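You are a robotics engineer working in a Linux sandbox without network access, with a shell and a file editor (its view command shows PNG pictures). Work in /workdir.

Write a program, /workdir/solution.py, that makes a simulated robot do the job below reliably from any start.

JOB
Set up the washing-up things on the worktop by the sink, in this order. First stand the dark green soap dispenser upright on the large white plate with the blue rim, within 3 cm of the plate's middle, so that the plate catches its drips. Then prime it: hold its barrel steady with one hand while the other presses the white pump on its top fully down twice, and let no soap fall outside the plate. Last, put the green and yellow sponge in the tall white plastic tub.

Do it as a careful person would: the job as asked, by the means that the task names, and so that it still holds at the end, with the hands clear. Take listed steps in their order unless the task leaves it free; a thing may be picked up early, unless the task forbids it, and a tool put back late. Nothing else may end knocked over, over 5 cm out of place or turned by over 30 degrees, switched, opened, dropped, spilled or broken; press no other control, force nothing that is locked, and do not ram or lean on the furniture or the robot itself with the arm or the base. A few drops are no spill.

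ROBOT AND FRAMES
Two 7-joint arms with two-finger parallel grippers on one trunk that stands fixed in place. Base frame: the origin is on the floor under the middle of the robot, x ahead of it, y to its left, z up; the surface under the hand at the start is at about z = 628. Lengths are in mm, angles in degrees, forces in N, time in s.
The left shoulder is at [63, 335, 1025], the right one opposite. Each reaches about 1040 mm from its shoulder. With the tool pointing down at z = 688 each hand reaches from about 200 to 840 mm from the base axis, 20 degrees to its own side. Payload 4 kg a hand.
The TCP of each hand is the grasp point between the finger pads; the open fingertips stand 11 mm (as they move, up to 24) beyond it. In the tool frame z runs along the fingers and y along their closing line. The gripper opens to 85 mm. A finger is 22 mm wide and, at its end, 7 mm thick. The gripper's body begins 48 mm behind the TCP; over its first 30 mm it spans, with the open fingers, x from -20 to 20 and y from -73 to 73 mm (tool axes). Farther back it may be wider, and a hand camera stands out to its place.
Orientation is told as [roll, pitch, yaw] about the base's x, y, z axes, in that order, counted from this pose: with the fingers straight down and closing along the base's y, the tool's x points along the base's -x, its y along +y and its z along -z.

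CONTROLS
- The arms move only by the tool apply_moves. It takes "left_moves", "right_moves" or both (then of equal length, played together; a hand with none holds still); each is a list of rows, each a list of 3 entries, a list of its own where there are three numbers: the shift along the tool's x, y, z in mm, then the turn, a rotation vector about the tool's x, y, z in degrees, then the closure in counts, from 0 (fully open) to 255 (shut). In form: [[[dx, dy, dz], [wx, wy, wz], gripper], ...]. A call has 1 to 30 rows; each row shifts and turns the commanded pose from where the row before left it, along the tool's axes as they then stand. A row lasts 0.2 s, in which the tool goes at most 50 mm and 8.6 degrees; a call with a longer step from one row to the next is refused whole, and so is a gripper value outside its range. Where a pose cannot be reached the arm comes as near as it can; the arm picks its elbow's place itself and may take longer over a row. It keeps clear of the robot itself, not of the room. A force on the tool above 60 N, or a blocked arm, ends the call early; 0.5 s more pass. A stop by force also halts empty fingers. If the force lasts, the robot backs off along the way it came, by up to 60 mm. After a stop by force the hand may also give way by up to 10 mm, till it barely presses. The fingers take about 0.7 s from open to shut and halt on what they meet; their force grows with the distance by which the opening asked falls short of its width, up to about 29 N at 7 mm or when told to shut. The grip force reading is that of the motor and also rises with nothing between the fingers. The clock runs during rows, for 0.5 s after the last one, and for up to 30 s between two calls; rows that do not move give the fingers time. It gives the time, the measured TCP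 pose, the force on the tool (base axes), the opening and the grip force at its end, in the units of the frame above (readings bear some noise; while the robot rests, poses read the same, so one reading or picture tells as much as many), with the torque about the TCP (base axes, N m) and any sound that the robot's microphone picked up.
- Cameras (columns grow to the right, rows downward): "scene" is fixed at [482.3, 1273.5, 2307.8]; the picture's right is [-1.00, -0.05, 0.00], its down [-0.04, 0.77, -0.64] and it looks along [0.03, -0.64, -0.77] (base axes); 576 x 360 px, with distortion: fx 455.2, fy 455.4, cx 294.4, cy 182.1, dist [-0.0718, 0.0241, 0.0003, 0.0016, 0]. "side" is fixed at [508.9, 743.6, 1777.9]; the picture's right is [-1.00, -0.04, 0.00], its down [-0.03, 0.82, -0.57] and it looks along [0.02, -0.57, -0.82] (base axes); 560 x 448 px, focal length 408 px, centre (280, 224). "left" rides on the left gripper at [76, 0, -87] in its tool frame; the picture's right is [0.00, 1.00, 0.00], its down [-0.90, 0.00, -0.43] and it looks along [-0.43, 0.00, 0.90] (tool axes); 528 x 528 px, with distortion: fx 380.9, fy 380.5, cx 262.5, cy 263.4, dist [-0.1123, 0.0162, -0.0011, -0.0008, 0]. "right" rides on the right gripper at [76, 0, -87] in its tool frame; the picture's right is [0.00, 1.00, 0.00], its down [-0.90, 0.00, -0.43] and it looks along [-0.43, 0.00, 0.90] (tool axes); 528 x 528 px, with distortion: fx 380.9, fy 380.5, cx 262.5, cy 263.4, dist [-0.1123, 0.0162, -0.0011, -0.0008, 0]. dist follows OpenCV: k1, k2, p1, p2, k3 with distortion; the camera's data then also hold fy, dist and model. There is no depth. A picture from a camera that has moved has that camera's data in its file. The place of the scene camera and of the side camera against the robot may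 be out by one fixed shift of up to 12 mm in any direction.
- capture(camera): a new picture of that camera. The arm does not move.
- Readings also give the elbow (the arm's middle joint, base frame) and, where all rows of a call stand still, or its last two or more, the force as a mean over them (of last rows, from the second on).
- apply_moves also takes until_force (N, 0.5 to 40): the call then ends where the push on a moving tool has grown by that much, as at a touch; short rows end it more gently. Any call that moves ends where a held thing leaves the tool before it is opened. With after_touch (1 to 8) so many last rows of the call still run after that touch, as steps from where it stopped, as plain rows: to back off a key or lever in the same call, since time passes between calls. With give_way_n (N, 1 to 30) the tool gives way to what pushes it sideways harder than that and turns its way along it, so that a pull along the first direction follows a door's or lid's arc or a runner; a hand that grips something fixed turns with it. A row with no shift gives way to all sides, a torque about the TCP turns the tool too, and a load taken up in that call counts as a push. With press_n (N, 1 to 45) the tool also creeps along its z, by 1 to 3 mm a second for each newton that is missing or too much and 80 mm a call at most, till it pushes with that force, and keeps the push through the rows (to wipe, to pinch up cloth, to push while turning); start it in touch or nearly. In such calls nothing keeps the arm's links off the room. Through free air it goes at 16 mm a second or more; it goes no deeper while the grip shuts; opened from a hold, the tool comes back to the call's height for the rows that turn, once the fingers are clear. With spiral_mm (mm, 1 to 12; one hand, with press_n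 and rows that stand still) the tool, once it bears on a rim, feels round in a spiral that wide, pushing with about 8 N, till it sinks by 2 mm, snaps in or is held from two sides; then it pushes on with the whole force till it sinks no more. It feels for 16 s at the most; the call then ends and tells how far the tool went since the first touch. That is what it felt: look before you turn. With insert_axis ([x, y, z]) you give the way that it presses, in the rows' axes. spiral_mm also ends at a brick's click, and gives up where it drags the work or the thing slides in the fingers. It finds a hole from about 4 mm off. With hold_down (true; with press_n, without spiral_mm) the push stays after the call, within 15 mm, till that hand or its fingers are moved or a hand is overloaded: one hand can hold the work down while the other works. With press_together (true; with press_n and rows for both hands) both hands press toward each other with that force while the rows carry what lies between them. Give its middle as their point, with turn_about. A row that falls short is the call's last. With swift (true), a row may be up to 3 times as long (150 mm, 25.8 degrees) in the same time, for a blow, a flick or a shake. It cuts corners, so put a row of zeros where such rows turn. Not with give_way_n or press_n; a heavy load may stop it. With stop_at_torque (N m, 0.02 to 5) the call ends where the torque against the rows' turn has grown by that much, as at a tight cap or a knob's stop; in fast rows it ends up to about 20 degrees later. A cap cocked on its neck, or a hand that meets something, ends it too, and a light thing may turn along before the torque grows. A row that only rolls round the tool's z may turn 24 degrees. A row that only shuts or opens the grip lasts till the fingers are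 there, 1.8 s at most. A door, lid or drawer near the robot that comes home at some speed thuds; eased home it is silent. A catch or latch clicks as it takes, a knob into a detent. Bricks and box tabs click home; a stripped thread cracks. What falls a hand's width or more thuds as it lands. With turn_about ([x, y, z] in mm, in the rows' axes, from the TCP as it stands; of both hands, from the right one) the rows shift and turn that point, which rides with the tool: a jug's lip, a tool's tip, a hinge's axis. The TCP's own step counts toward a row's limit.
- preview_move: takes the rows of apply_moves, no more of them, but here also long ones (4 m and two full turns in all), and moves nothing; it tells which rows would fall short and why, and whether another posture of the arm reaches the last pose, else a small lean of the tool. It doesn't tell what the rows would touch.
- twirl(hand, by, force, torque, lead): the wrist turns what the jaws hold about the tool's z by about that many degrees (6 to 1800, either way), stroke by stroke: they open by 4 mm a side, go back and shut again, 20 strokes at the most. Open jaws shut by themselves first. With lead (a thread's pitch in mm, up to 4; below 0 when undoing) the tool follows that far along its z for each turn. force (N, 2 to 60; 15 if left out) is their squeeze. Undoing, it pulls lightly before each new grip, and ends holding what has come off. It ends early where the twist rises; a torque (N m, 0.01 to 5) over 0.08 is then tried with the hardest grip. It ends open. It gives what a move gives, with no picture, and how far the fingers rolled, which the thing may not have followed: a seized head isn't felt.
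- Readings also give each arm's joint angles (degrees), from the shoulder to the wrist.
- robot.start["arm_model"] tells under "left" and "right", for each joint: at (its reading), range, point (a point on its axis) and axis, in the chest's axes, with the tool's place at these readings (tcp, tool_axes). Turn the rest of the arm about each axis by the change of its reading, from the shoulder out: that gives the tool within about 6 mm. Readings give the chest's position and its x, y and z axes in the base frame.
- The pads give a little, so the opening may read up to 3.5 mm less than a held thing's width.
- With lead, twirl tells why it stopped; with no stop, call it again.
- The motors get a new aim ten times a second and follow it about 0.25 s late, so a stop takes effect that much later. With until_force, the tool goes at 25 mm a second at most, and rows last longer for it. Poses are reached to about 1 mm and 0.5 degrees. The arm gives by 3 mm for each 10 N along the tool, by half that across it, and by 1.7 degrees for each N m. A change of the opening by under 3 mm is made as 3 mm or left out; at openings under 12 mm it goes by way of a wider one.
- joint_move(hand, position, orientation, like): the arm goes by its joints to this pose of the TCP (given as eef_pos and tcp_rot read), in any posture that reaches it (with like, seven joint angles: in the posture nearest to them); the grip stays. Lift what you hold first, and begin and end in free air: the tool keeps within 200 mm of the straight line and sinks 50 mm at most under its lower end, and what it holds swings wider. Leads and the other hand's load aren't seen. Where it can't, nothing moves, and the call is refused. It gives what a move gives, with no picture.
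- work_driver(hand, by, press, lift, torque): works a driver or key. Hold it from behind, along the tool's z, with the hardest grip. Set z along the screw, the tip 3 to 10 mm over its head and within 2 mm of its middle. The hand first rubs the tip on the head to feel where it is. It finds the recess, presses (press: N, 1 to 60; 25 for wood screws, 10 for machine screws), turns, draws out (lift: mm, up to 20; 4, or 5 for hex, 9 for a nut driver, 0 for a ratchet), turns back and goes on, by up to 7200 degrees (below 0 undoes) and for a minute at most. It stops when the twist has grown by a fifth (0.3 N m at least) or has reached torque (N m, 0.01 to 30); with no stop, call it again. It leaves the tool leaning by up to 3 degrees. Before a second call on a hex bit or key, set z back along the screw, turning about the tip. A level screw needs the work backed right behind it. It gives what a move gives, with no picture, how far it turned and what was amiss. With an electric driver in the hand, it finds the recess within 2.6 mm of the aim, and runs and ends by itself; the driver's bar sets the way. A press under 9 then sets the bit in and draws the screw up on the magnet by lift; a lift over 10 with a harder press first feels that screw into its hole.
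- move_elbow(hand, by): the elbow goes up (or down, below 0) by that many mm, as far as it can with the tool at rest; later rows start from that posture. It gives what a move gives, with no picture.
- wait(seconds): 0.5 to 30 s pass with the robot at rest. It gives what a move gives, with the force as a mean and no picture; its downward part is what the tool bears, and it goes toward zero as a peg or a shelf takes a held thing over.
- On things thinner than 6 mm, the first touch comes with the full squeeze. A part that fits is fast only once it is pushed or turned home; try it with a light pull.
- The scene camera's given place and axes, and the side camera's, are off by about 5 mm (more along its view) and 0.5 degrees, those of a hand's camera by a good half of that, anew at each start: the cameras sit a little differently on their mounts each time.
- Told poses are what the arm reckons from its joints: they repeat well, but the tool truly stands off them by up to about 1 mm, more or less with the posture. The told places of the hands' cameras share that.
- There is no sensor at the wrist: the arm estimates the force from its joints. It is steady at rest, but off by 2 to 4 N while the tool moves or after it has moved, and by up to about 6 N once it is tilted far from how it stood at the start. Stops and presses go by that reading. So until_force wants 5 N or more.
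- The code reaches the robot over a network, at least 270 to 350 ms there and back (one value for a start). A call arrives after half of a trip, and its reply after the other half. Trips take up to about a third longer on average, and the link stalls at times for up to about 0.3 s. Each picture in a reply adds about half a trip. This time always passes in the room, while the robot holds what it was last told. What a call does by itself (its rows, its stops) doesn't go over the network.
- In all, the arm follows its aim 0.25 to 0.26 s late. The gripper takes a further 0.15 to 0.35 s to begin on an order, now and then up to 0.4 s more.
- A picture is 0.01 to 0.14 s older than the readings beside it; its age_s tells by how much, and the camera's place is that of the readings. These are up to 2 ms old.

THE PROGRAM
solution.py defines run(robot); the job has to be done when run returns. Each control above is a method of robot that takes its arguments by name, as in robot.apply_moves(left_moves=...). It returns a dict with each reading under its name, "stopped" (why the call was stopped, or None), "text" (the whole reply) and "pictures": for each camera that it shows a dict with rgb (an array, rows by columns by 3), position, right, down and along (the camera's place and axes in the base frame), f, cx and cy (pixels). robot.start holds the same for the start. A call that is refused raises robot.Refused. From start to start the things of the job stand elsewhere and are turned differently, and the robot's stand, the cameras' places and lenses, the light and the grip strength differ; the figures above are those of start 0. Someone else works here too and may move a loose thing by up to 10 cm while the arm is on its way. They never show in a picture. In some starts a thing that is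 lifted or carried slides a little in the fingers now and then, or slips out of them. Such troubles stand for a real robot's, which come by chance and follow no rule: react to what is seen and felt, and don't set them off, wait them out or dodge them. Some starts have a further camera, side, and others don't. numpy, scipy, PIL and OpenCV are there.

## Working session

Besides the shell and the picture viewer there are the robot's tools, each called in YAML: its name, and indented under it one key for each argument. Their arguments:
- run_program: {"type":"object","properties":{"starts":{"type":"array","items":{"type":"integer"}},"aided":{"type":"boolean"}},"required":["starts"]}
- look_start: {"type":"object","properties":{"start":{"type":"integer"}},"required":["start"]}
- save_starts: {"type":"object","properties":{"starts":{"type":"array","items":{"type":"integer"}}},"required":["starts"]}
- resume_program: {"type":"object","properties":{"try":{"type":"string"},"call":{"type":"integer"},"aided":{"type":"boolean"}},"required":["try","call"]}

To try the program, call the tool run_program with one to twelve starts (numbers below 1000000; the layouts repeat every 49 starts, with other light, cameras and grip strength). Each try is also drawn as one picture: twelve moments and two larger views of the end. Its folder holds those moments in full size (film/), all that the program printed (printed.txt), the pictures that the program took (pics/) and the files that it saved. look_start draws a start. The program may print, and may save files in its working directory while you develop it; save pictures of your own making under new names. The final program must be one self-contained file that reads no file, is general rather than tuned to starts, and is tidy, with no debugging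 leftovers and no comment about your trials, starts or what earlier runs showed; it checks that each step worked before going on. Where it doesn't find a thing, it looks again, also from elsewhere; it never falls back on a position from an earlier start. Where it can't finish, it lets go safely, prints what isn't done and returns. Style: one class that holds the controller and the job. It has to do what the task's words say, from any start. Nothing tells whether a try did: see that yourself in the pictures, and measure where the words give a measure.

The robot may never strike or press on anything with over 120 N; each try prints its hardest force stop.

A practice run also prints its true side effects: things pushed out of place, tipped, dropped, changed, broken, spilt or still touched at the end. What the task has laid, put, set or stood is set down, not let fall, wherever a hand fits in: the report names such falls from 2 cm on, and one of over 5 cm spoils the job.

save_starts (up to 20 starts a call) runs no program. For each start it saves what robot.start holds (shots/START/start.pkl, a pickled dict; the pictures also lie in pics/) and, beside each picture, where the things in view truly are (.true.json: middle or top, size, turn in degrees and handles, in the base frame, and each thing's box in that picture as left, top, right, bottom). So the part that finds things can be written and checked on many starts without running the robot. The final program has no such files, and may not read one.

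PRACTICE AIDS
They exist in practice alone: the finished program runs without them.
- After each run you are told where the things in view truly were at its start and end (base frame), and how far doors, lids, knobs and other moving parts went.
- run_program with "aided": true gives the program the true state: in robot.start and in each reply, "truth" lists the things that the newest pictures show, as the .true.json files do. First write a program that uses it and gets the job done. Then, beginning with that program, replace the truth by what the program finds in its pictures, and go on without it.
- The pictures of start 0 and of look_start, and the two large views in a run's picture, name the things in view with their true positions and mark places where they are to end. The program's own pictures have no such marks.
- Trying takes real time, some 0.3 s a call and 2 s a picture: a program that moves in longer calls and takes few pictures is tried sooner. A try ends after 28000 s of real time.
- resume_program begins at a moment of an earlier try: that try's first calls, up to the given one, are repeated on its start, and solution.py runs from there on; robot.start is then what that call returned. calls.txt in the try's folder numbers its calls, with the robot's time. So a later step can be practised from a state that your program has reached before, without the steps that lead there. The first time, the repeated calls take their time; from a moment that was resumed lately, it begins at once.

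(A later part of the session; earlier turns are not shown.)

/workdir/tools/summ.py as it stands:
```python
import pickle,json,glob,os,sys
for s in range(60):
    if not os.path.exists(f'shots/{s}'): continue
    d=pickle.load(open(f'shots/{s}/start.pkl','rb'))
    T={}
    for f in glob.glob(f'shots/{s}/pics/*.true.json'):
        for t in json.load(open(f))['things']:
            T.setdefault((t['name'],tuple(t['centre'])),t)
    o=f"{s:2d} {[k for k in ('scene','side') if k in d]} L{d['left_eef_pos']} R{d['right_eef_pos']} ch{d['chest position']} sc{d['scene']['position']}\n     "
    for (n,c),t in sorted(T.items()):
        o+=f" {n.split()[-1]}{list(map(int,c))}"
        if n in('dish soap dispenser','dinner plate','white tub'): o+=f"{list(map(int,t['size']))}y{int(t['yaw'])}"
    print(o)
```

```bash
cd /workdir; sed -i "s/for k in ('scene','side') if k in d\]/for k in ('scene','side') if k in d['pictures']]/; s/d\['scene'\]/d['pictures']['scene']/" tools/summ.py; python3 tools/summ.py
```

```text
 0 ['scene', 'side'] L[342.5, 155.6, 1181.5] R[341.0, -537.6, 1179.5] ch[0.1, 0.1, 1024.7] sc[ 482.3 1273.5 2307.8]
      plate[553, 429, 824][220, 209, 29]y166 dispenser[783, -135, 875][76, 76, 122]y-92 lime[370, 199, 828] lime[420, 259, 829] spout[692, -562, 1154] sponge[327, 269, 826] glass[650, 168, 868] tub[755, 179, 875][116, 110, 130]y-90
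 1 ['scene', 'side'] L[326.9, 186.0, 1185.3] R[345.9, -148.7, 1175.9] ch[0.1, -0.0, 1024.7] sc[ 524.9 -436.3 1749.2]
      chayote[745, -120, 1234] lemons[744, -298, 1236] plate[582, 417, 824][220, 209, 29]y93 dispenser[764, -160, 875][76, 76, 122]y-154 lime[370, 159, 828] lime[420, 219, 829] pump[760, -152, 965] sponge[290, 268, 826] tub[614, 17, 875][116, 110, 130]y174
 2 ['scene', 'side'] L[411.4, 207.0, 1157.2] R[309.9, -575.3, 1183.9] ch[0.1, 0.0, 1024.8] sc[ 630.5  694.2 1501.3]
      plate[479, 200, 824][220, 209, 29]y-90 brush[350, 510, 830] dispenser[783, -209, 875][76, 76, 122]y178 lime[329, 0, 828] lime[379, 60, 829] spout[692, -562, 1154] pump[783, -200, 965] sponge[289, 120, 826] glass[609, -31, 868] tub[686, 221, 875][116, 110, 130]y158
 3 ['scene', 'side'] L[345.7, 148.6, 1193.8] R[323.3, -560.1, 1180.6] ch[-0.0, 0.0, 1024.8] sc[ 279.8 -667.3 1793.3]
      plate[587, 340, 824][220, 209, 29]y-179 dispenser[764, -154, 875][76, 76, 122]y-134 lime[370, 75, 828] lime[420, 135, 829] spout[692, -562, 1154] pump[757, -148, 965] sponge[284, 208, 826] tub[755, 55, 875][116, 110, 130]y-90
 4 ['scene', 'side'] L[378.9, 260.0, 1135.6] R[343.7, -533.7, 1134.7] ch[0.1, -0.1, 1024.8] sc[ 232.5  810.1 1641.3]
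      plate[538, 439, 824][220, 209, 29]y-98 brush[350, 510, 830] dispenser[749, -137, 875][76, 76, 122]y170 lime[370, 116, 828] lime[420, 176, 829] spout[692, -562, 1154] pump[751, -128, 965] sponge[298, 264, 826] glass[650, 85, 868] tub[725, 214, 875][116, 110, 130]y-86
 5 ['scene', 'side'] L[348.8, 140.8, 1217.4] R[333.3, -548.5, 1180.3] ch[0.1, 0.1, 1024.9] sc[ 218.1 -501.2 1899.3]
      plate[570, 435, 824][220, 209, 29]y-90 dispenser[838, -295, 875][76, 76, 122]y170 lime[420, 235, 828] lime[470, 295, 829] spout[742, -412, 1154] pump[840, -286, 965] sponge[377, 441, 826] tub[793, 351, 875][116, 110, 130]y38
 6 ['scene', 'side'] L[413.6, 200.7, 1135.6] R[429.1, -164.5, 1135.5] ch[-0.2, -0.0, 1024.8] sc[ 498.   820.8 1666.3]
      chayote[745, -120, 1234] lemons[744, -298, 1236] plate[640, 394, 824][220, 209, 29]y43 brush[350, 510, 830] dispenser[758, -137, 875][76, 76, 122]y-12 lime[370, 141, 828] lime[420, 201, 829] pump[756, -146, 965] sponge[355, 311, 826] glass[650, 110, 868] tub[755, 121, 875][116, 110, 130]y-90
 7 ['scene', 'side'] L[419.6, 188.6, 1135.8] R[319.5, -564.7, 1165.4] ch[-0.2, 0.1, 1024.7] sc[ 612.3  830.1 1613.7]
      plate[617, 351, 824][220, 209, 29]y75 brush[400, 510, 830] dispenser[815, -145, 875][76, 76, 122]y16 lime[393, 0, 828] lime[443, 60, 829] spout[742, -562, 1154] pump[817, -154, 965] sponge[358, 148, 826] glass[673, -31, 868] tub[805, 18, 875][116, 110, 130]y112
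 8 ['scene', 'side'] L[353.0, 129.7, 1212.0] R[318.0, -564.9, 1135.6] ch[0.1, -0.2, 1024.9] sc[ 189.7 -586.9 1849.7]
      plate[529, 426, 824][220, 209, 29]y-74 dispenser[767, -201, 875][76, 76, 122]y83 lime[370, 60, 828] lime[420, 120, 829] spout[692, -562, 1154] pump[776, -202, 965] sponge[534, 125, 826] tub[760, 151, 875][116, 110, 130]y90
 9 ['scene', 'side'] L[421.6, 183.1, 1135.1] R[404.6, -218.3, 1135.7] ch[-0.1, 0.1, 1024.9] sc[ 263.2 -845.9 1822.5]
      chayote[795, -170, 1234] lemons[794, -348, 1236] plate[685, 349, 824][220, 209, 29]y-125 brush[400, 460, 830] dispenser[810, -211, 875][76, 76, 122]y69 lime[420, 124, 828] lime[470, 184, 829] pump[819, -214, 965] sponge[339, 244, 826] glass[700, 93, 868] tub[742, -62, 875][116, 110, 130]y-16
10 ['scene', 'side'] L[424.1, 178.3, 1134.4] R[391.5, -241.2, 1134.5] ch[-0.2, -0.1, 1024.7] sc[ 115.7 -644.1 1936.5]
      chayote[795, -170, 1234] lemons[794, -348, 1236] plate[588, 257, 824][220, 209, 29]y166 brush[400, 460, 830] dispenser[815, -260, 875][76, 76, 122]y-90 lime[420, 17, 828] lime[470, 77, 829] pump[806, -260, 965] sponge[373, 119, 826] glass[700, -14, 868] tub[808, 153, 875][116, 110, 130]y71
11 ['scene', 'side'] L[352.5, 131.7, 1173.5] R[330.5, -179.8, 1213.2] ch[-0.1, 0.1, 1024.9] sc[ 148.  -859.6 1745.7]
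      chayote[745, -170, 1234] plate[547, 276, 824][220, 209, 29]y14 dispenser[755, -201, 875][76, 76, 122]y-120 lime[333, -50, 828] lime[383, 10, 829] pump[747, -196, 965] sponge[310, 241, 826] tub[578, 55, 875][116, 110, 130]y-170
12 ['scene', 'side'] L[402.7, 221.9, 1135.4] R[333.8, -545.1, 1136.2] ch[0.1, -0.1, 1024.7] sc[ 757.   841.7 1678.7]
      plate[595, 449, 824][220, 209, 29]y-2 brush[400, 510, 830] dispenser[827, -139, 875][76, 76, 122]y142 lime[420, 194, 828] lime[470, 254, 829] spout[742, -562, 1154] pump[833, -132, 965] sponge[562, 206, 826] glass[700, 163, 868] tub[805, 174, 875][116, 110, 130]y-90
13 ['scene', 'side'] L[343.9, 153.5, 1162.8] R[329.0, -554.6, 1135.7] ch[0.1, 0.1, 1024.8] sc[ 135.4 -811.8 2085.3]
      plate[627, 384, 824][220, 209, 29]y85 dispenser[762, -157, 875][76, 76, 122]y-113 lime[370, 112, 828] lime[420, 172, 829] spout[692, -562, 1154] pump[753, -154, 965] sponge[376, 242, 826] glass[650, 81, 868] tub[755, 92, 875][116, 110, 130]y-90
14 ['scene', 'side'] L[422.0, 181.6, 1134.9] R[335.8, -543.5, 1135.3] ch[0.1, -0.1, 1024.8] sc[ 264.4 -565.8 1858.6]
      chayote[745, -120, 1234] plate[519, 390, 824][220, 209, 29]y-179 brush[350, 510, 830] dispenser[767, -156, 875][76, 76, 122]y30 lime[370, 113, 828] lime[420, 173, 829] spout[692, -562, 1154] pump[772, -164, 965] sponge[295, 255, 826] glass[650, 82, 868] tub[726, 217, 875][116, 110, 130]y169
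15 ['scene', 'side'] L[346.3, 147.6, 1201.0] R[316.2, -204.4, 1234.5] ch[0.1, 0.0, 1024.9] sc[-355.8 -728.4 2166. ]
      chayote[745, -170, 1234] plate[717, 268, 824][220, 209, 29]y113 dispenser[781, -231, 875][76, 76, 122]y-28 lime[370, -8, 828] lime[420, 52, 829] pump[777, -239, 965] sponge[307, 80, 826] tub[755, -28, 875][116, 110, 130]y-90
16 ['scene', 'side'] L[340.0, 160.7, 1210.9] R[337.4, -543.0, 1185.4] ch[0.0, 0.0, 1024.7] sc[-222.3  720.3 1943.5]
      plate[675, 408, 824][220, 209, 29]y13 dispenser[746, -139, 875][76, 76, 122]y83 lime[370, 86, 828] lime[420, 146, 829] spout[692, -512, 1154] pump[755, -140, 965] sponge[302, 224, 826] tub[709, 185, 875][116, 110, 130]y-3
17 ['scene', 'side'] L[441.2, 128.7, 1135.2] R[306.0, -579.2, 1184.1] ch[0.1, 0.0, 1024.7] sc[ 163.5 -541.9 1860.6]
      chayote[745, -170, 1234] plate[713, 300, 824][220, 209, 29]y-159 brush[350, 460, 830] dispenser[758, -238, 875][76, 76, 122]y34 lime[370, 86, 828] lime[420, 146, 829] spout[692, -612, 1154] pump[763, -246, 965] sponge[307, 193, 826] glass[650, 55, 868] tub[755, 66, 875][116, 110, 130]y-90
18 ['scene', 'side'] L[433.2, 154.2, 1135.5] R[280.8, -598.3, 1135.4] ch[0.0, 0.0, 1024.7] sc[  72.5 -500.4 1818. ]
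      plate[520, 211, 824][220, 209, 29]y-90 brush[350, 410, 830] dispenser[788, -271, 875][76, 76, 122]y-7 lime[370, 11, 828] lime[420, 71, 829] spout[692, -662, 1154] pump[787, -280, 965] sponge[297, 0, 826] glass[650, -20, 868] tub[757, 132, 875][116, 110, 130]y-31
19 ['scene', 'side'] L[342.8, 155.2, 1197.8] R[323.0, -560.9, 1184.9] ch[-0.0, 0.1, 1024.9] sc[   -2.  -1496.5  1888.6]
      plate[711, 321, 824][220, 209, 29]y116 dispenser[771, -170, 875][76, 76, 122]y-172 lime[370, 77, 828] lime[420, 137, 829] spout[692, -562, 1154] pump[770, -161, 965] sponge[326, 269, 826] tub[755, 57, 875][116, 110, 130]y-90
20 ['scene', 'side'] L[420.3, 188.0, 1135.9] R[331.1, -551.4, 1135.5] ch[-0.0, -0.1, 1024.9] sc[ 249.5 -697.8 1736.2]
      chayote[745, -120, 1234] plate[540, 331, 824][220, 209, 29]y179 brush[350, 510, 830] dispenser[756, -167, 875][76, 76, 122]y89 lime[370, 129, 828] lime[420, 189, 829] spout[692, -562, 1154] pump[765, -167, 965] sponge[492, 156, 826] glass[650, 98, 868] tub[747, 298, 875][116, 110, 130]y88
21 ['scene', 'side'] L[319.5, 197.1, 1220.2] R[362.9, -99.3, 1172.1] ch[0.1, 0.1, 1024.6] sc[ 449.8  910.8 1566.4]
      chayote[795, -70, 1234] plate[755, 411, 824][220, 209, 29]y160 dispenser[832, -96, 875][76, 76, 122]y151 lime[420, 201, 828] lime[470, 261, 829] pump[837, -88, 965] sponge[486, 372, 826] tub[805, 181, 875][116, 110, 130]y-90
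22 ['scene', 'side'] L[349.6, 138.5, 1192.3] R[328.4, -554.6, 1181.1] ch[0.1, 0.0, 1024.9] sc[ 732.7 1197.9 1734.9]
      plate[656, 404, 824][220, 209, 29]y-175 dispenser[839, -173, 875][76, 76, 122]y86 lime[420, 191, 828] lime[470, 251, 829] spout[742, -562, 1154] pump[848, -174, 965] sponge[480, 369, 826] tub[703, -4, 875][116, 110, 130]y-14
23 ['scene', 'side'] L[360.0, 286.4, 1197.0] R[462.3, -582.1, 1134.9] ch[0.0, 0.0, 1024.8] sc[ 304.7  883.9 1645.1]
      lemons[744, -248, 1236] plate[530, 487, 824][220, 209, 29]y9 brush[350, 560, 830] dispenser[753, -91, 875][76, 76, 122]y-105 lime[370, 211, 828] lime[420, 271, 829] lever[787, -514, 883] spout[692, -512, 1154] pump[744, -89, 965] sponge[288, 176, 826] tub[751, 361, 875][116, 110, 130]y-127
24 ['scene', 'side'] L[351.0, 135.9, 1181.9] R[320.6, -563.0, 1182.9] ch[0.2, 0.0, 1024.7] sc[ 206.8 -614.3 1836.4]
      plate[685, 388, 824][220, 209, 29]y-45 dispenser[801, -206, 875][76, 76, 122]y116 lime[420, 89, 828] lime[470, 149, 829] spout[742, -562, 1154] pump[809, -202, 965] sponge[455, 273, 826] tub[805, 69, 875][116, 110, 130]y-90
25 ['scene', 'side'] L[411.8, 206.5, 1135.7] R[347.4, -144.8, 1164.6] ch[-0.2, -0.1, 1024.8] sc[ 541.8  983.7 1476.4]
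      chayote[745, -120, 1234] lemons[744, -298, 1236] plate[524, 444, 824][220, 209, 29]y-180 brush[350, 510, 830] dispenser[765, -136, 875][76, 76, 122]y167 lime[370, 174, 828] lime[420, 234, 829] pump[767, -127, 965] sponge[302, 281, 826] glass[650, 143, 868] tub[702, 28, 875][116, 110, 130]y169
26 ['scene', 'side'] L[378.3, 261.4, 1169.8] R[338.7, -540.4, 1135.7] ch[-0.0, -0.0, 1024.9] sc[ 460.1 -299.1 2027.2]
      plate[528, 401, 824][220, 209, 29]y-80 brush[350, 560, 830] dispenser[771, -149, 875][76, 76, 122]y-114 lime[332, 50, 828] lime[382, 110, 829] spout[692, -512, 1154] pump[762, -145, 965] sponge[291, 323, 826] tub[675, 150, 875][116, 110, 130]y178
27 ['scene', 'side'] L[350.2, 138.1, 1216.7] R[320.6, -198.1, 1200.1] ch[-0.0, -0.1, 1024.9] sc[ 205.7 -551.4 1593.2]
      chayote[745, -170, 1234] plate[614, 284, 824][220, 209, 29]y-133 dispenser[777, -257, 875][76, 76, 122]y119 lime[370, 15, 828] lime[420, 75, 829] pump[785, -253, 965] sponge[522, 43, 826] tub[755, -5, 875][116, 110, 130]y-90
28 ['scene', 'side'] L[334.3, 172.6, 1224.9] R[420.0, -188.1, 1135.2] ch[0.1, 0.1, 1024.8] sc[ 219.9 -611.2 1456.4]
      chayote[745, -120, 1234] lemons[744, -298, 1236] plate[521, 242, 824][220, 209, 29]y85 dispenser[780, -175, 875][76, 76, 122]y144 lime[370, -29, 828] lime[420, 31, 829] pump[786, -168, 965] sponge[351, 115, 826] glass[650, -60, 868] tub[728, 182, 875][116, 110, 130]y68
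29 ['scene', 'side'] L[321.9, 194.8, 1238.5] R[441.6, -128.4, 1135.6] ch[-0.1, 0.1, 1024.8] sc[ 714.9  921.9 1537.7]
      chayote[745, -70, 1234] lemons[744, -248, 1236] plate[628, 401, 824][220, 209, 29]y129 dispenser[779, -92, 875][76, 76, 122]y73 lime[370, 127, 828] lime[420, 187, 829] pump[788, -95, 965] sponge[538, 172, 826] glass[650, 96, 868] tub[755, 107, 875][116, 110, 130]y-90
30 ['scene', 'side'] L[348.8, 140.2, 1206.0] R[417.7, -191.3, 1135.5] ch[0.2, -0.0, 1024.7] sc[-186.1  826.2 1719.4]
      chayote[745, -170, 1234] lemons[744, -348, 1236] plate[564, 333, 824][220, 209, 29]y-1 dispenser[759, -196, 875][76, 76, 122]y40 lime[370, 46, 828] lime[420, 106, 829] pump[765, -203, 965] sponge[331, 212, 826] glass[650, 15, 868] tub[755, 26, 875][116, 110, 130]y-90
31 ['scene', 'side'] L[434.9, 148.6, 1135.4] R[348.3, -142.5, 1168.2] ch[0.2, 0.0, 1024.6] sc[ 309.6  671.1 1589.5]
      chayote[795, -120, 1234] plate[613, 265, 824][220, 209, 29]y-86 dispenser[819, -215, 875][76, 76, 122]y-70 lime[420, -33, 828] lime[470, 27, 829] pump[810, -218, 965] sponge[394, 167, 826] glass[700, -64, 868] tub[810, -45, 875][116, 110, 130]y-90
32 ['scene', 'side'] L[338.0, 166.0, 1193.8] R[406.7, -214.8, 1135.9] ch[-0.1, 0.1, 1024.7] sc[  -7.4  926.8 1701.3]
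      chayote[745, -120, 1234] lemons[744, -298, 1236] plate[541, 132, 824][220, 209, 29]y-180 dispenser[753, -175, 875][76, 76, 122]y-12 lime[335, 0, 828] lime[385, 60, 829] pump[751, -184, 965] sponge[339, 291, 826] glass[615, -31, 868] tub[755, 88, 875][116, 110, 130]y-79
33 ['scene', 'side'] L[400.7, 225.3, 1174.8] R[459.4, -587.6, 1136.0] ch[-0.2, -0.1, 1024.7] sc[ 135.3 -644.9 1799.8]
      lemons[744, -248, 1236] plate[550, 489, 824][220, 209, 29]y6 dispenser[761, -136, 875][76, 76, 122]y124 lime[370, 175, 828] lime[420, 235, 829] lever[787, -514, 883] spout[692, -512, 1154] pump[769, -131, 965] sponge[351, 349, 826] glass[650, 144, 868] tub[746, 293, 875][116, 110, 130]y7
34 ['scene', 'side'] L[326.3, 187.5, 1188.5] R[337.8, -542.1, 1190.3] ch[0.0, 0.1, 1024.9] sc[ 153.3 -521.5 1847.3]
      plate[563, 428, 824][220, 209, 29]y-177 dispenser[775, -187, 875][76, 76, 122]y146 lime[370, 120, 828] lime[420, 180, 829] spout[692, -562, 1154] pump[780, -179, 965] sponge[372, 318, 826] tub[739, 235, 875][116, 110, 130]y6
35 ['scene', 'side'] L[398.2, 228.1, 1177.0] R[334.2, -547.1, 1135.5] ch[-0.1, 0.1, 1024.8] sc[ 756.3  750.9 1775.2]
      plate[662, 415, 824][220, 209, 29]y71 brush[400, 510, 830] dispenser[820, -136, 875][76, 76, 122]y52 lime[420, 106, 828] lime[470, 166, 829] spout[742, -562, 1154] pump[827, -142, 965] sponge[459, 284, 826] tub[805, 86, 875][116, 110, 130]y-90
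36 ['scene', 'side'] L[351.6, 134.4, 1209.9] R[305.0, -580.0, 1203.7] ch[0.1, 0.0, 1024.8] sc[ -12.3 -747.6 2109.2]
      plate[643, 323, 824][220, 209, 29]y56 dispenser[817, -224, 875][76, 76, 122]y84 lime[420, 52, 828] lime[470, 112, 829] spout[742, -612, 1154] pump[826, -225, 965] sponge[362, 137, 826] tub[805, 32, 875][116, 110, 130]y-90
37 ['scene', 'side'] L[345.5, 148.7, 1163.7] R[333.7, -546.7, 1198.0] ch[0.0, 0.1, 1024.7] sc[-298.8  981.2 1755. ]
      plate[598, 563, 824][220, 209, 29]y90 dispenser[815, -160, 875][76, 76, 122]y-90 lime[420, 192, 828] lime[470, 252, 829] spout[742, -512, 1154] pump[806, -160, 965] sponge[586, 295, 826] tub[802, 12, 875][116, 110, 130]y105
38 ['scene', 'side'] L[327.9, 183.8, 1204.0] R[337.0, -542.9, 1135.9] ch[-0.0, -0.0, 1024.6] sc[  -96.2 -1067.1  2299.2]
      plate[520, 304, 824][220, 209, 29]y-90 dispenser[771, -145, 875][76, 76, 122]y-58 lime[370, 104, 828] lime[420, 164, 829] spout[692, -562, 1154] pump[763, -150, 965] sponge[297, 276, 826] tub[721, 261, 875][116, 110, 130]y142
39 ['scene', 'side'] L[295.0, 233.2, 1233.1] R[457.4, -590.9, 1135.1] ch[0.0, 0.1, 1024.8] sc[ 323.7  877.  1678.8]
      lemons[744, -248, 1236] plate[558, 520, 824][220, 209, 29]y2 dispenser[767, -102, 875][76, 76, 122]y41 lime[370, 139, 828] lime[420, 199, 829] lever[787, -514, 883] spout[692, -512, 1154] pump[773, -109, 965] sponge[515, 223, 826] tub[758, 283, 875][116, 110, 130]y114
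40 ['scene', 'side'] L[386.7, 249.0, 1179.2] R[344.9, -533.0, 1135.4] ch[-0.0, -0.1, 1024.8] sc[ 132.  -511.4 1840.2]
      plate[608, 424, 824][220, 209, 29]y149 dispenser[748, -101, 875][76, 76, 122]y-75 lime[370, 238, 828] lime[420, 298, 829] spout[692, -512, 1154] pump[739, -104, 965] sponge[310, 315, 826] glass[650, 207, 868] tub[598, 79, 875][116, 110, 130]y-111
41 ['scene', 'side'] L[439.5, 137.1, 1134.9] R[310.8, -573.4, 1156.1] ch[-0.1, -0.1, 1024.9] sc[ 449.2  827.9 1622.1]
      chayote[745, -170, 1234] plate[569, 369, 824][220, 209, 29]y150 brush[350, 460, 830] dispenser[765, -231, 875][76, 76, 122]y141 lime[370, 67, 828] lime[420, 127, 829] spout[692, -612, 1154] sponge[306, 232, 826] glass[650, 36, 868] tub[755, 47, 875][116, 110, 130]y-90
42 ['scene', 'side'] L[415.2, 197.1, 1135.4] R[341.0, -157.5, 1205.3] ch[0.2, 0.1, 1024.9] sc[ 162.2 -521.3 1493.9]
      chayote[745, -120, 1234] lemons[744, -298, 1236] plate[640, 315, 824][220, 209, 29]y-172 brush[350, 510, 830] dispenser[782, -196, 875][76, 76, 122]y155 lime[370, 132, 828] lime[420, 192, 829] pump[786, -188, 965] sponge[424, 293, 826] glass[650, 101, 868] tub[755, 112, 875][116, 110, 130]y-90
43 ['scene', 'side'] L[418.6, 190.3, 1135.8] R[353.1, -131.4, 1176.0] ch[-0.2, 0.1, 1024.7] sc[ 544.8 1242.8 1659.7]
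      chayote[795, -120, 1234] plate[764, 386, 824][220, 209, 29]y-52 brush[400, 510, 830] dispenser[804, -139, 875][76, 76, 122]y139 lime[420, 40, 828] lime[470, 100, 829] pump[810, -132, 965] sponge[385, 190, 826] glass[700, 9, 868] tub[784, 119, 875][116, 110, 130]y-1
44 ['scene', 'side'] L[333.2, 175.0, 1175.7] R[313.9, -570.9, 1182.7] ch[0.0, 0.0, 1024.6] sc[ 239.2 -871.5 2086.4]
      plate[520, 284, 824][220, 209, 29]y-90 brush[350, 460, 830] dispenser[759, -227, 875][76, 76, 122]y-137 lime[370, 84, 828] lime[420, 144, 829] spout[692, -612, 1154] pump[753, -220, 965] sponge[300, 154, 826] tub[730, 214, 875][116, 110, 130]y63
45 ['scene', 'side'] L[354.8, 123.7, 1207.9] R[315.4, -567.3, 1135.5] ch[0.2, 0.0, 1024.9] sc[ 280.7 -603.3 1864.9]
      plate[610, 371, 824][220, 209, 29]y31 dispenser[827, -172, 875][76, 76, 122]y-7 lime[420, 50, 828] lime[470, 110, 829] spout[742, -562, 1154] pump[826, -181, 965] sponge[336, 167, 826] tub[805, 30, 875][116, 110, 130]y-90
46 ['scene', 'side'] L[376.2, -8.2, 1136.0] R[373.9, -393.9, 1181.8] ch[-0.2, 0.0, 1024.9] sc[  80.4 -840.6 1518. ]
      chayote[745, -170, 1234] lemons[744, -348, 1236] plate[587, 191, 824][220, 209, 29]y126 dispenser[772, -501, 875][76, 76, 122]y145 lime[322, -50, 828] lime[372, 10, 829] spout[692, -612, 1154] pump[777, -494, 965] sponge[296, 83, 826] glass[602, -81, 868] tub[714, -91, 875][116, 110, 130]y2
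47 ['scene', 'side'] L[328.1, 183.8, 1221.4] R[338.7, -540.2, 1135.8] ch[0.0, -0.1, 1024.8] sc[ 349.5  538.3 1878.6]
      plate[520, 400, 824][220, 209, 29]y-90 dispenser[769, -135, 875][76, 76, 122]y0 lime[370, 200, 828] lime[420, 260, 829] spout[692, -562, 1154] pump[769, -145, 965] sponge[349, 103, 826] tub[745, 351, 875][116, 110, 130]y-146
48 ['scene', 'side'] L[326.2, 187.3, 1186.4] R[345.9, -531.9, 1134.9] ch[0.0, 0.1, 1024.8] sc[ 114.8  688.8 1634.4]
      plate[520, 397, 824][220, 209, 29]y-90 dispenser[788, -107, 875][76, 76, 122]y-178 lime[370, 197, 828] lime[420, 257, 829] spout[692, -512, 1154] pump[788, -98, 965] sponge[513, 200, 826] tub[713, 295, 875][116, 110, 130]y-27
49 ['scene', 'side'] L[395.1, 235.7, 1187.8] R[341.1, -538.1, 1166.3] ch[0.1, 0.1, 1024.7] sc[ 723.2  741.  1759.5]
      plate[553, 429, 824][220, 209, 29]y166 brush[350, 510, 830] dispenser[783, -135, 875][76, 76, 122]y-92 lime[370, 199, 828] lime[420, 259, 829] spout[692, -562, 1154] pump[774, -135, 965] sponge[327, 269, 826] glass[650, 168, 868] tub[755, 179, 875][116, 110, 130]y-90
50 ['scene', 'side'] L[418.8, 189.2, 1135.5] R[342.2, -155.2, 1201.4] ch[-0.2, -0.1, 1024.8] sc[ 198.2 -992.1 2212.3]
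      chayote[745, -120, 1234] lemons[744, -298, 1236] plate[582, 417, 824][220, 209, 29]y93 brush[350, 510, 830] dispenser[764, -160, 875][76, 76, 122]y-154 lime[370, 159, 828] lime[420, 219, 829] pump[760, -152, 965] sponge[290, 268, 826] glass[650, 128, 868] tub[614, 17, 875][116, 110, 130]y174
51 ['scene', 'side'] L[421.3, 183.8, 1135.3] R[331.5, -177.9, 1187.0] ch[0.1, -0.2, 1024.7] sc[  31.4 -755.3 1821.5]
      chayote[745, -120, 1234] lemons[744, -298, 1236] plate[479, 200, 824][220, 209, 29]y-90 brush[350, 510, 830] dispenser[783, -209, 875][76, 76, 122]y178 lime[329, 0, 828] lime[379, 60, 829] pump[783, -200, 965] sponge[289, 120, 826] glass[609, -31, 868] tub[686, 221, 875][116, 110, 130]y158
52 ['scene', 'side'] L[334.6, 170.8, 1196.8] R[323.5, -560.2, 1203.0] ch[-0.0, 0.1, 1024.7] sc[-104.7  911.7 1744.6]
      plate[587, 340, 824][220, 209, 29]y-179 dispenser[764, -154, 875][76, 76, 122]y-134 lime[370, 75, 828] lime[420, 135, 829] spout[692, -562, 1154] pump[757, -148, 965] sponge[284, 208, 826] tub[755, 55, 875][116, 110, 130]y-90
53 ['scene', 'side'] L[326.3, 187.4, 1201.4] R[341.0, -535.5, 1135.5] ch[0.1, -0.2, 1024.8] sc[ 187.5 -530.3 1862.2]
      plate[538, 439, 824][220, 209, 29]y-98 dispenser[749, -137, 875][76, 76, 122]y170 lime[370, 116, 828] lime[420, 176, 829] spout[692, -562, 1154] pump[751, -128, 965] sponge[298, 264, 826] tub[725, 214, 875][116, 110, 130]y-86
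54 ['scene', 'side'] L[397.5, 232.0, 1163.6] R[333.4, -548.5, 1135.5] ch[0.0, 0.0, 1024.9] sc[ 301.6 -755.3 1715.8]
      chayote[795, 30, 1234] plate[570, 435, 824][220, 209, 29]y-90 dispenser[838, -295, 875][76, 76, 122]y170 lime[420, 235, 828] lime[470, 295, 829] spout[742, -412, 1154] pump[840, -286, 965] sponge[377, 441, 826] glass[700, 204, 868] tub[793, 351, 875][116, 110, 130]y38
55 ['scene', 'side'] L[316.8, 202.6, 1224.4] R[337.5, -542.3, 1210.1] ch[-0.1, -0.1, 1024.7] sc[ 125.3 1143.3 1719.5]
      plate[640, 394, 824][220, 209, 29]y43 dispenser[758, -137, 875][76, 76, 122]y-12 lime[370, 141, 828] lime[420, 201, 829] spout[692, -562, 1154] pump[756, -146, 965] sponge[355, 311, 826] tub[755, 121, 875][116, 110, 130]y-90
56 ['scene', 'side'] L[339.2, 161.9, 1203.7] R[343.4, -154.3, 1189.9] ch[-0.0, -0.2, 1024.8] sc[ 748.1  802.9 1615.3]
      plate[617, 351, 824][220, 209, 29]y75 dispenser[815, -145, 875][76, 76, 122]y16 lime[393, 0, 828] lime[443, 60, 829] pump[818, -154, 965] sponge[358, 148, 826] tub[805, 18, 875][116, 110, 130]y112
57 ['scene', 'side'] L[423.0, 180.6, 1135.2] R[319.2, -564.1, 1135.4] ch[-0.0, 0.1, 1024.7] sc[ 680.6 1181.5 1792.6]
      chayote[745, -120, 1234] plate[529, 426, 824][220, 209, 29]y-74 brush[350, 510, 830] dispenser[767, -201, 875][76, 76, 122]y83 lime[370, 60, 828] lime[420, 120, 829] spout[692, -562, 1154] pump[776, -202, 965] sponge[534, 125, 826] glass[650, 29, 868] tub[760, 151, 875][116, 110, 130]y90
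58 ['scene', 'side'] L[357.9, 117.1, 1203.0] R[335.7, -169.9, 1185.0] ch[0.0, -0.0, 1024.7] sc[ 124.7  726.6 2077.6]
      plate[685, 349, 824][220, 209, 29]y-125 dispenser[810, -211, 875][76, 76, 122]y69 lime[420, 124, 828] lime[470, 184, 829] pump[819, -215, 965] sponge[339, 244, 826] tub[742, -62, 875][116, 110, 130]y-16
59 ['scene', 'side'] L[432.5, 156.7, 1134.7] R[393.5, -237.5, 1185.4] ch[0.1, 0.1, 1024.9] sc[ 197.7 -716.1 1197.3]
      chayote[795, -170, 1234] lemons[794, -348, 1236] plate[588, 257, 824][220, 209, 29]y166 brush[400, 460, 830] dispenser[815, -260, 875][76, 76, 122]y-90 lime[420, 17, 828] lime[470, 77, 829] pump[806, -260, 965] sponge[373, 119, 826] glass[700, -14, 868] tub[808, 153, 875][116, 110, 130]y71
```

```bash
cd /workdir; cat > tools/mont.py <<'E'
import sys,pickle,cv2,numpy as np
cam=sys.argv[1]; out=sys.argv[2]; cols=int(sys.argv[3]); ss=[int(a) for a in sys.argv[4:]]
ims=[]
for s in ss:
    d=pickle.load(open(f'shots/{s}/start.pkl','rb'))
    im=d['pictures'][cam]['rgb'][:,:,::-1].copy()
    cv2.putText(im,str(s),(5,20),0,0.7,(0,255,255),2)
    ims.append(im)
H=max(i.shape[0] for i in ims);W=max(i.shape[1] for i in ims)
rows=(len(ims)+cols-1)//cols
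M=np.zeros((rows*H,cols*W,3),np.uint8)
for k,i in enumerate(ims):
    M[k//cols*H:k//cols*H+i.shape[0],k%cols*W:k%cols*W+i.shape[1]]=i
cv2.imwrite(out,M)
E
python3 tools/mont.py scene out/m1.png 3 1 2 3 4 5 6 7 8 9; python3 tools/mont.py side out/m2.png 3 1 2 3 4 5 46; python3 -c "
import json
for s in (1,2,46):
  for t in json.load(open(f'shots/{s}/pics/000_scene.true.json'))['things']: print(s,t)
"
```

```text
1 {'name': 'dish soap dispenser', 'centre': [764.0, -160.0, 875.0], 'size': [76.0, 76.0, 122.0], 'yaw': -154.0, 'tilt': 0, 'foot_top_z': [814.0, 936.0], 'box': [376, 295, 415, 337]}
1 {'name': 'dinner plate', 'centre': [582.0, 417.0, 824.0], 'size': [220.0, 209.0, 29.0], 'yaw': 93.0, 'tilt': 0, 'foot_top_z': [810.0, 839.0], 'box': [270, 115, 339, 166]}
1 {'name': 'soap pump', 'centre': [760.0, -152.0, 965.0], 'handles': [[764.0, -160.0, 974.0]], 'moves': 'slides', 'axis': [0.0, 0.0, -1.0], 'now': -0.0, 'shut_open': [0.0, 14.0]}
1 {'name': 'sponge', 'centre': [290.0, 268.0, 826.0], 'corners': [[335.0, 238.0, 827.0], [300.0, 321.0, 839.0], [245.0, 298.0, 827.0], [280.0, 215.0, 813.0]], 'top_z': 842.0, 'box': [194, 163, 224, 198]}
1 {'name': 'white tub', 'centre': [614.0, 17.0, 875.0], 'size': [116.0, 110.0, 130.0], 'yaw': 174.0, 'tilt': 0, 'foot_top_z': [810.0, 940.0], 'box': [303, 212, 352, 275]}
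1 {'name': 'muddy lime', 'centre': [370.0, 159.0, 828.0], 'size': [39.0, 39.0, 35.0], 'yaw': -90.0, 'tilt': 0, 'foot_top_z': [810.0, 845.0], 'box': [226, 203, 241, 216]}
1 {'name': 'muddy lime', 'centre': [420.0, 219.0, 829.0], 'size': [41.0, 41.0, 37.0], 'yaw': -90.0, 'tilt': 0, 'foot_top_z': [810.0, 847.0], 'box': [245, 184, 259, 199]}
1 {'name': 'bag of chayote', 'centre': [745.0, -120.0, 1234.0], 'size': [187.0, 126.0, 450.0], 'yaw': -90.0, 'tilt': 0, 'foot_top_z': [1009.0, 1459.0], 'box': [374, 108, 489, 309]}
1 {'name': 'bag of lemons', 'centre': [744.0, -298.0, 1236.0], 'size': [166.0, 123.0, 400.0], 'yaw': -90.0, 'tilt': 0, 'foot_top_z': [1036.0, 1436.0], 'box': [392, 256, 544, 373]}
2 {'name': 'dish soap dispenser', 'centre': [783.0, -209.0, 875.0], 'size': [76.0, 76.0, 122.0], 'yaw': 178.0, 'tilt': 0, 'foot_top_z': [814.0, 936.0], 'box': [140, 167, 173, 208]}
2 {'name': 'dinner plate', 'centre': [479.0, 200.0, 824.0], 'size': [220.0, 209.0, 29.0], 'yaw': -90.0, 'tilt': 0, 'foot_top_z': [810.0, 839.0], 'box': [251, 249, 356, 334]}
2 {'name': 'soap pump', 'centre': [783.0, -200.0, 965.0], 'handles': [[783.0, -209.0, 974.0]], 'moves': 'slides', 'axis': [0.0, 0.0, -1.0], 'now': -0.0, 'shut_open': [0.0, 14.0]}
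2 {'name': 'sponge', 'centre': [289.0, 120.0, 826.0], 'corners': [[319.0, 75.0, 813.0], [319.0, 165.0, 813.0], [259.0, 165.0, 813.0], [259.0, 75.0, 839.0]], 'top_z': 842.0, 'box': [351, 226, 391, 267]}
2 {'name': 'white tub', 'centre': [686.0, 221.0, 875.0], 'size': [116.0, 110.0, 130.0], 'yaw': 158.0, 'tilt': 0, 'foot_top_z': [810.0, 940.0], 'box': [163, 259, 232, 348]}
2 {'name': 'muddy lime', 'centre': [379.0, 60.0, 829.0], 'size': [41.0, 41.0, 37.0], 'yaw': -90.0, 'tilt': 0, 'foot_top_z': [810.0, 847.0], 'box': [319, 227, 335, 244]}
2 {'name': 'sink tap spout', 'centre': [692.0, -562.0, 1154.0], 'handles': [[592.0, -640.0, 1142.0]], 'moves': 'turns', 'axis': [0.0, 0.0, 1.0], 'pivot': [750.0, -517.0, 904.0], 'now': 0.0, 'shut_open': [0.0, 60.0], 'box': [143, -3, 207, 124]}
2 {'name': 'muddy lime', 'centre': [329.0, 0.0, 828.0], 'size': [39.0, 39.0, 35.0], 'yaw': -90.0, 'tilt': 0, 'foot_top_z': [810.0, 845.0], 'box': [330, 208, 346, 224]}
2 {'name': 'tall glass', 'centre': [609.0, -31.0, 868.0], 'size': [74.0, 75.0, 115.0], 'yaw': -90.0, 'tilt': 0, 'foot_top_z': [810.0, 925.0], 'box': [208, 188, 240, 241]}
2 {'name': 'dish brush', 'centre': [350.0, 510.0, 830.0], 'size': [250.0, 50.0, 39.0], 'yaw': -85.0, 'tilt': 0, 'foot_top_z': [810.0, 849.0], 'handles': [[344.0, 575.0, 823.0]], 'box': [385, 352, 416, 373]}
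46 {'name': 'dish soap dispenser', 'centre': [772.0, -501.0, 875.0], 'size': [76.0, 76.0, 122.0], 'yaw': 145.0, 'tilt': 0, 'foot_top_z': [814.0, 936.0], 'box': [428, 267, 473, 329]}
46 {'name': 'dinner plate', 'centre': [587.0, 191.0, 824.0], 'size': [220.0, 209.0, 29.0], 'yaw': 126.0, 'tilt': 0, 'foot_top_z': [810.0, 839.0], 'box': [164, 185, 242, 225]}
46 {'name': 'soap pump', 'centre': [777.0, -494.0, 965.0], 'handles': [[772.0, -501.0, 974.0]], 'moves': 'slides', 'axis': [0.0, 0.0, -1.0], 'now': -0.0, 'shut_open': [0.0, 14.0], 'box': [446, 239, 468, 273]}
46 {'name': 'sponge', 'centre': [296.0, 83.0, 826.0], 'corners': [[334.0, 45.0, 827.0], [316.0, 133.0, 839.0], [258.0, 121.0, 813.0], [276.0, 33.0, 813.0]], 'top_z': 842.0, 'box': [95, 247, 141, 285]}
46 {'name': 'white tub', 'centre': [714.0, -91.0, 875.0], 'size': [116.0, 110.0, 130.0], 'yaw': 2.0, 'tilt': 0, 'foot_top_z': [810.0, 940.0], 'box': [280, 186, 323, 252]}
46 {'name': 'muddy lime', 'centre': [372.0, 10.0, 829.0], 'size': [41.0, 41.0, 37.0], 'yaw': -90.0, 'tilt': 0, 'foot_top_z': [810.0, 847.0], 'box': [151, 258, 170, 276]}
46 {'name': 'muddy lime', 'centre': [322.0, -50.0, 828.0], 'size': [39.0, 39.0, 35.0], 'yaw': -90.0, 'tilt': 0, 'foot_top_z': [810.0, 845.0], 'box': [142, 281, 160, 299]}
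46 {'name': 'tall glass', 'centre': [602.0, -81.0, 868.0], 'size': [74.0, 75.0, 115.0], 'yaw': -90.0, 'tilt': 0, 'foot_top_z': [810.0, 925.0], 'box': [245, 208, 276, 262]}
46 {'name': 'bag of lemons', 'centre': [744.0, -348.0, 1236.0], 'size': [166.0, 123.0, 400.0], 'yaw': -90.0, 'tilt': 0, 'foot_top_z': [1036.0, 1436.0], 'box': [360, -6, 446, 214]}
46 {'name': 'sink tap spout', 'centre': [692.0, -612.0, 1154.0], 'handles': [[592.0, -690.0, 1142.0]], 'moves': 'turns', 'axis': [0.0, 0.0, 1.0], 'pivot': [750.0, -567.0, 904.0], 'now': 0.0, 'shut_open': [0.0, 60.0], 'box': [471, 142, 559, 315]}
46 {'name': 'bag of chayote', 'centre': [745.0, -170.0, 1234.0], 'size': [187.0, 126.0, 450.0], 'yaw': -90.0, 'tilt': 0, 'foot_top_z': [1009.0, 1459.0], 'box': [299, -6, 374, 191]}
```

View /workdir/out/m1.png

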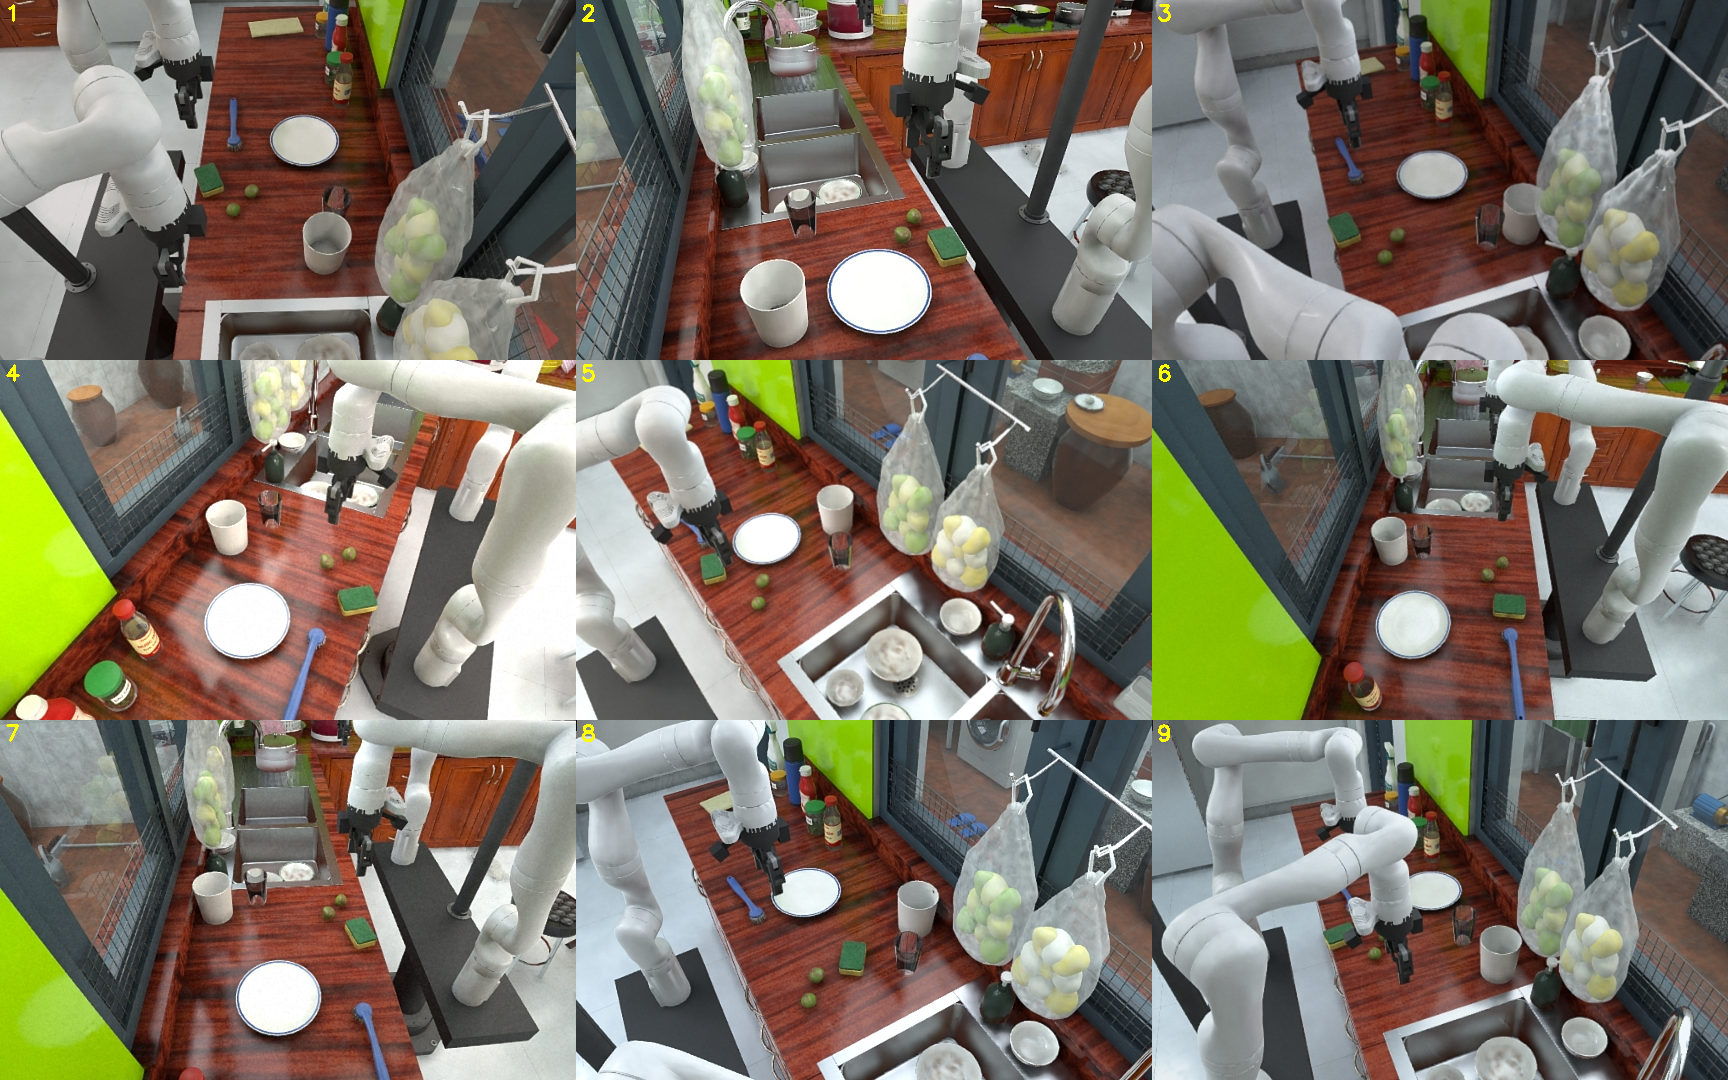

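View /workdir/out/m2.png

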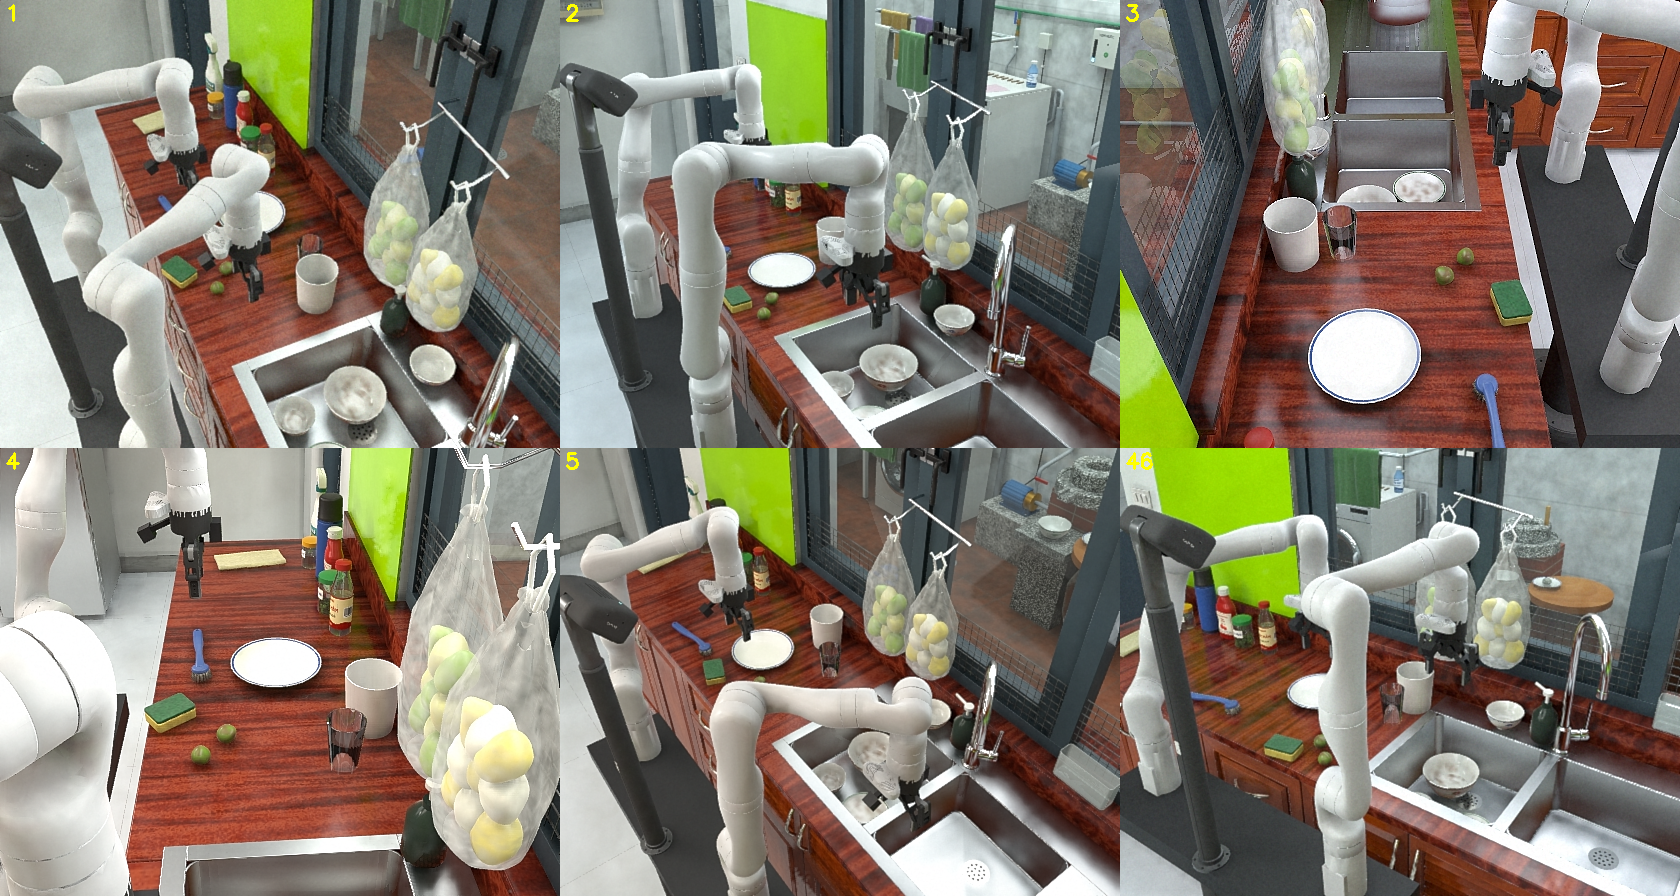

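```bash
cd /workdir; cat > tools/crop.py <<'E'
import sys,pickle,cv2,numpy as np,json
ims=[]
for s in range(0,49):
    for cam in ('scene','side'):
        d=pickle.load(open(f'shots/{s}/start.pkl','rb'))
        T=json.load(open(f'shots/{s}/pics/000_{cam}.true.json'))['things']
        n={t['name']:t for t in T}
        if 'soap pump' in n and 'box' in n['soap pump'] and 'box' in n['dish soap dispenser']:
            b=n['dish soap dispenser']['box']
            if b[3]-b[1]<42: continue
            cx=(b[0]+b[2])//2; cy=(b[1]+b[3])//2-10
            im=d['pictures'][cam]['rgb'][:,:,::-1]
            c=cv2.getRectSubPix(im.copy(),(100,100),(cx,cy))
            c=cv2.resize(c,None,fx=3,fy=3,interpolation=cv2.INTER_CUBIC)
            cv2.putText(c,f'{s}{cam}',(5,20),0,0.6,(0,255,255),2)
            ims.append(c)
ims=ims[:20]
while len(ims)%5: ims.append(ims[0]*0)
cv2.imwrite('out/m1.png',np.vstack([np.hstack(ims[i:i+5]) for i in range(0,len(ims),5)]))
E
python3 tools/crop.py; python3 tools/mont.py left out/m2.png 3 1 2 3 4 5 46; python3 tools/mont.py right out/m3.png 3 1 6 9 11 21 46
```

```text
(no output)
```

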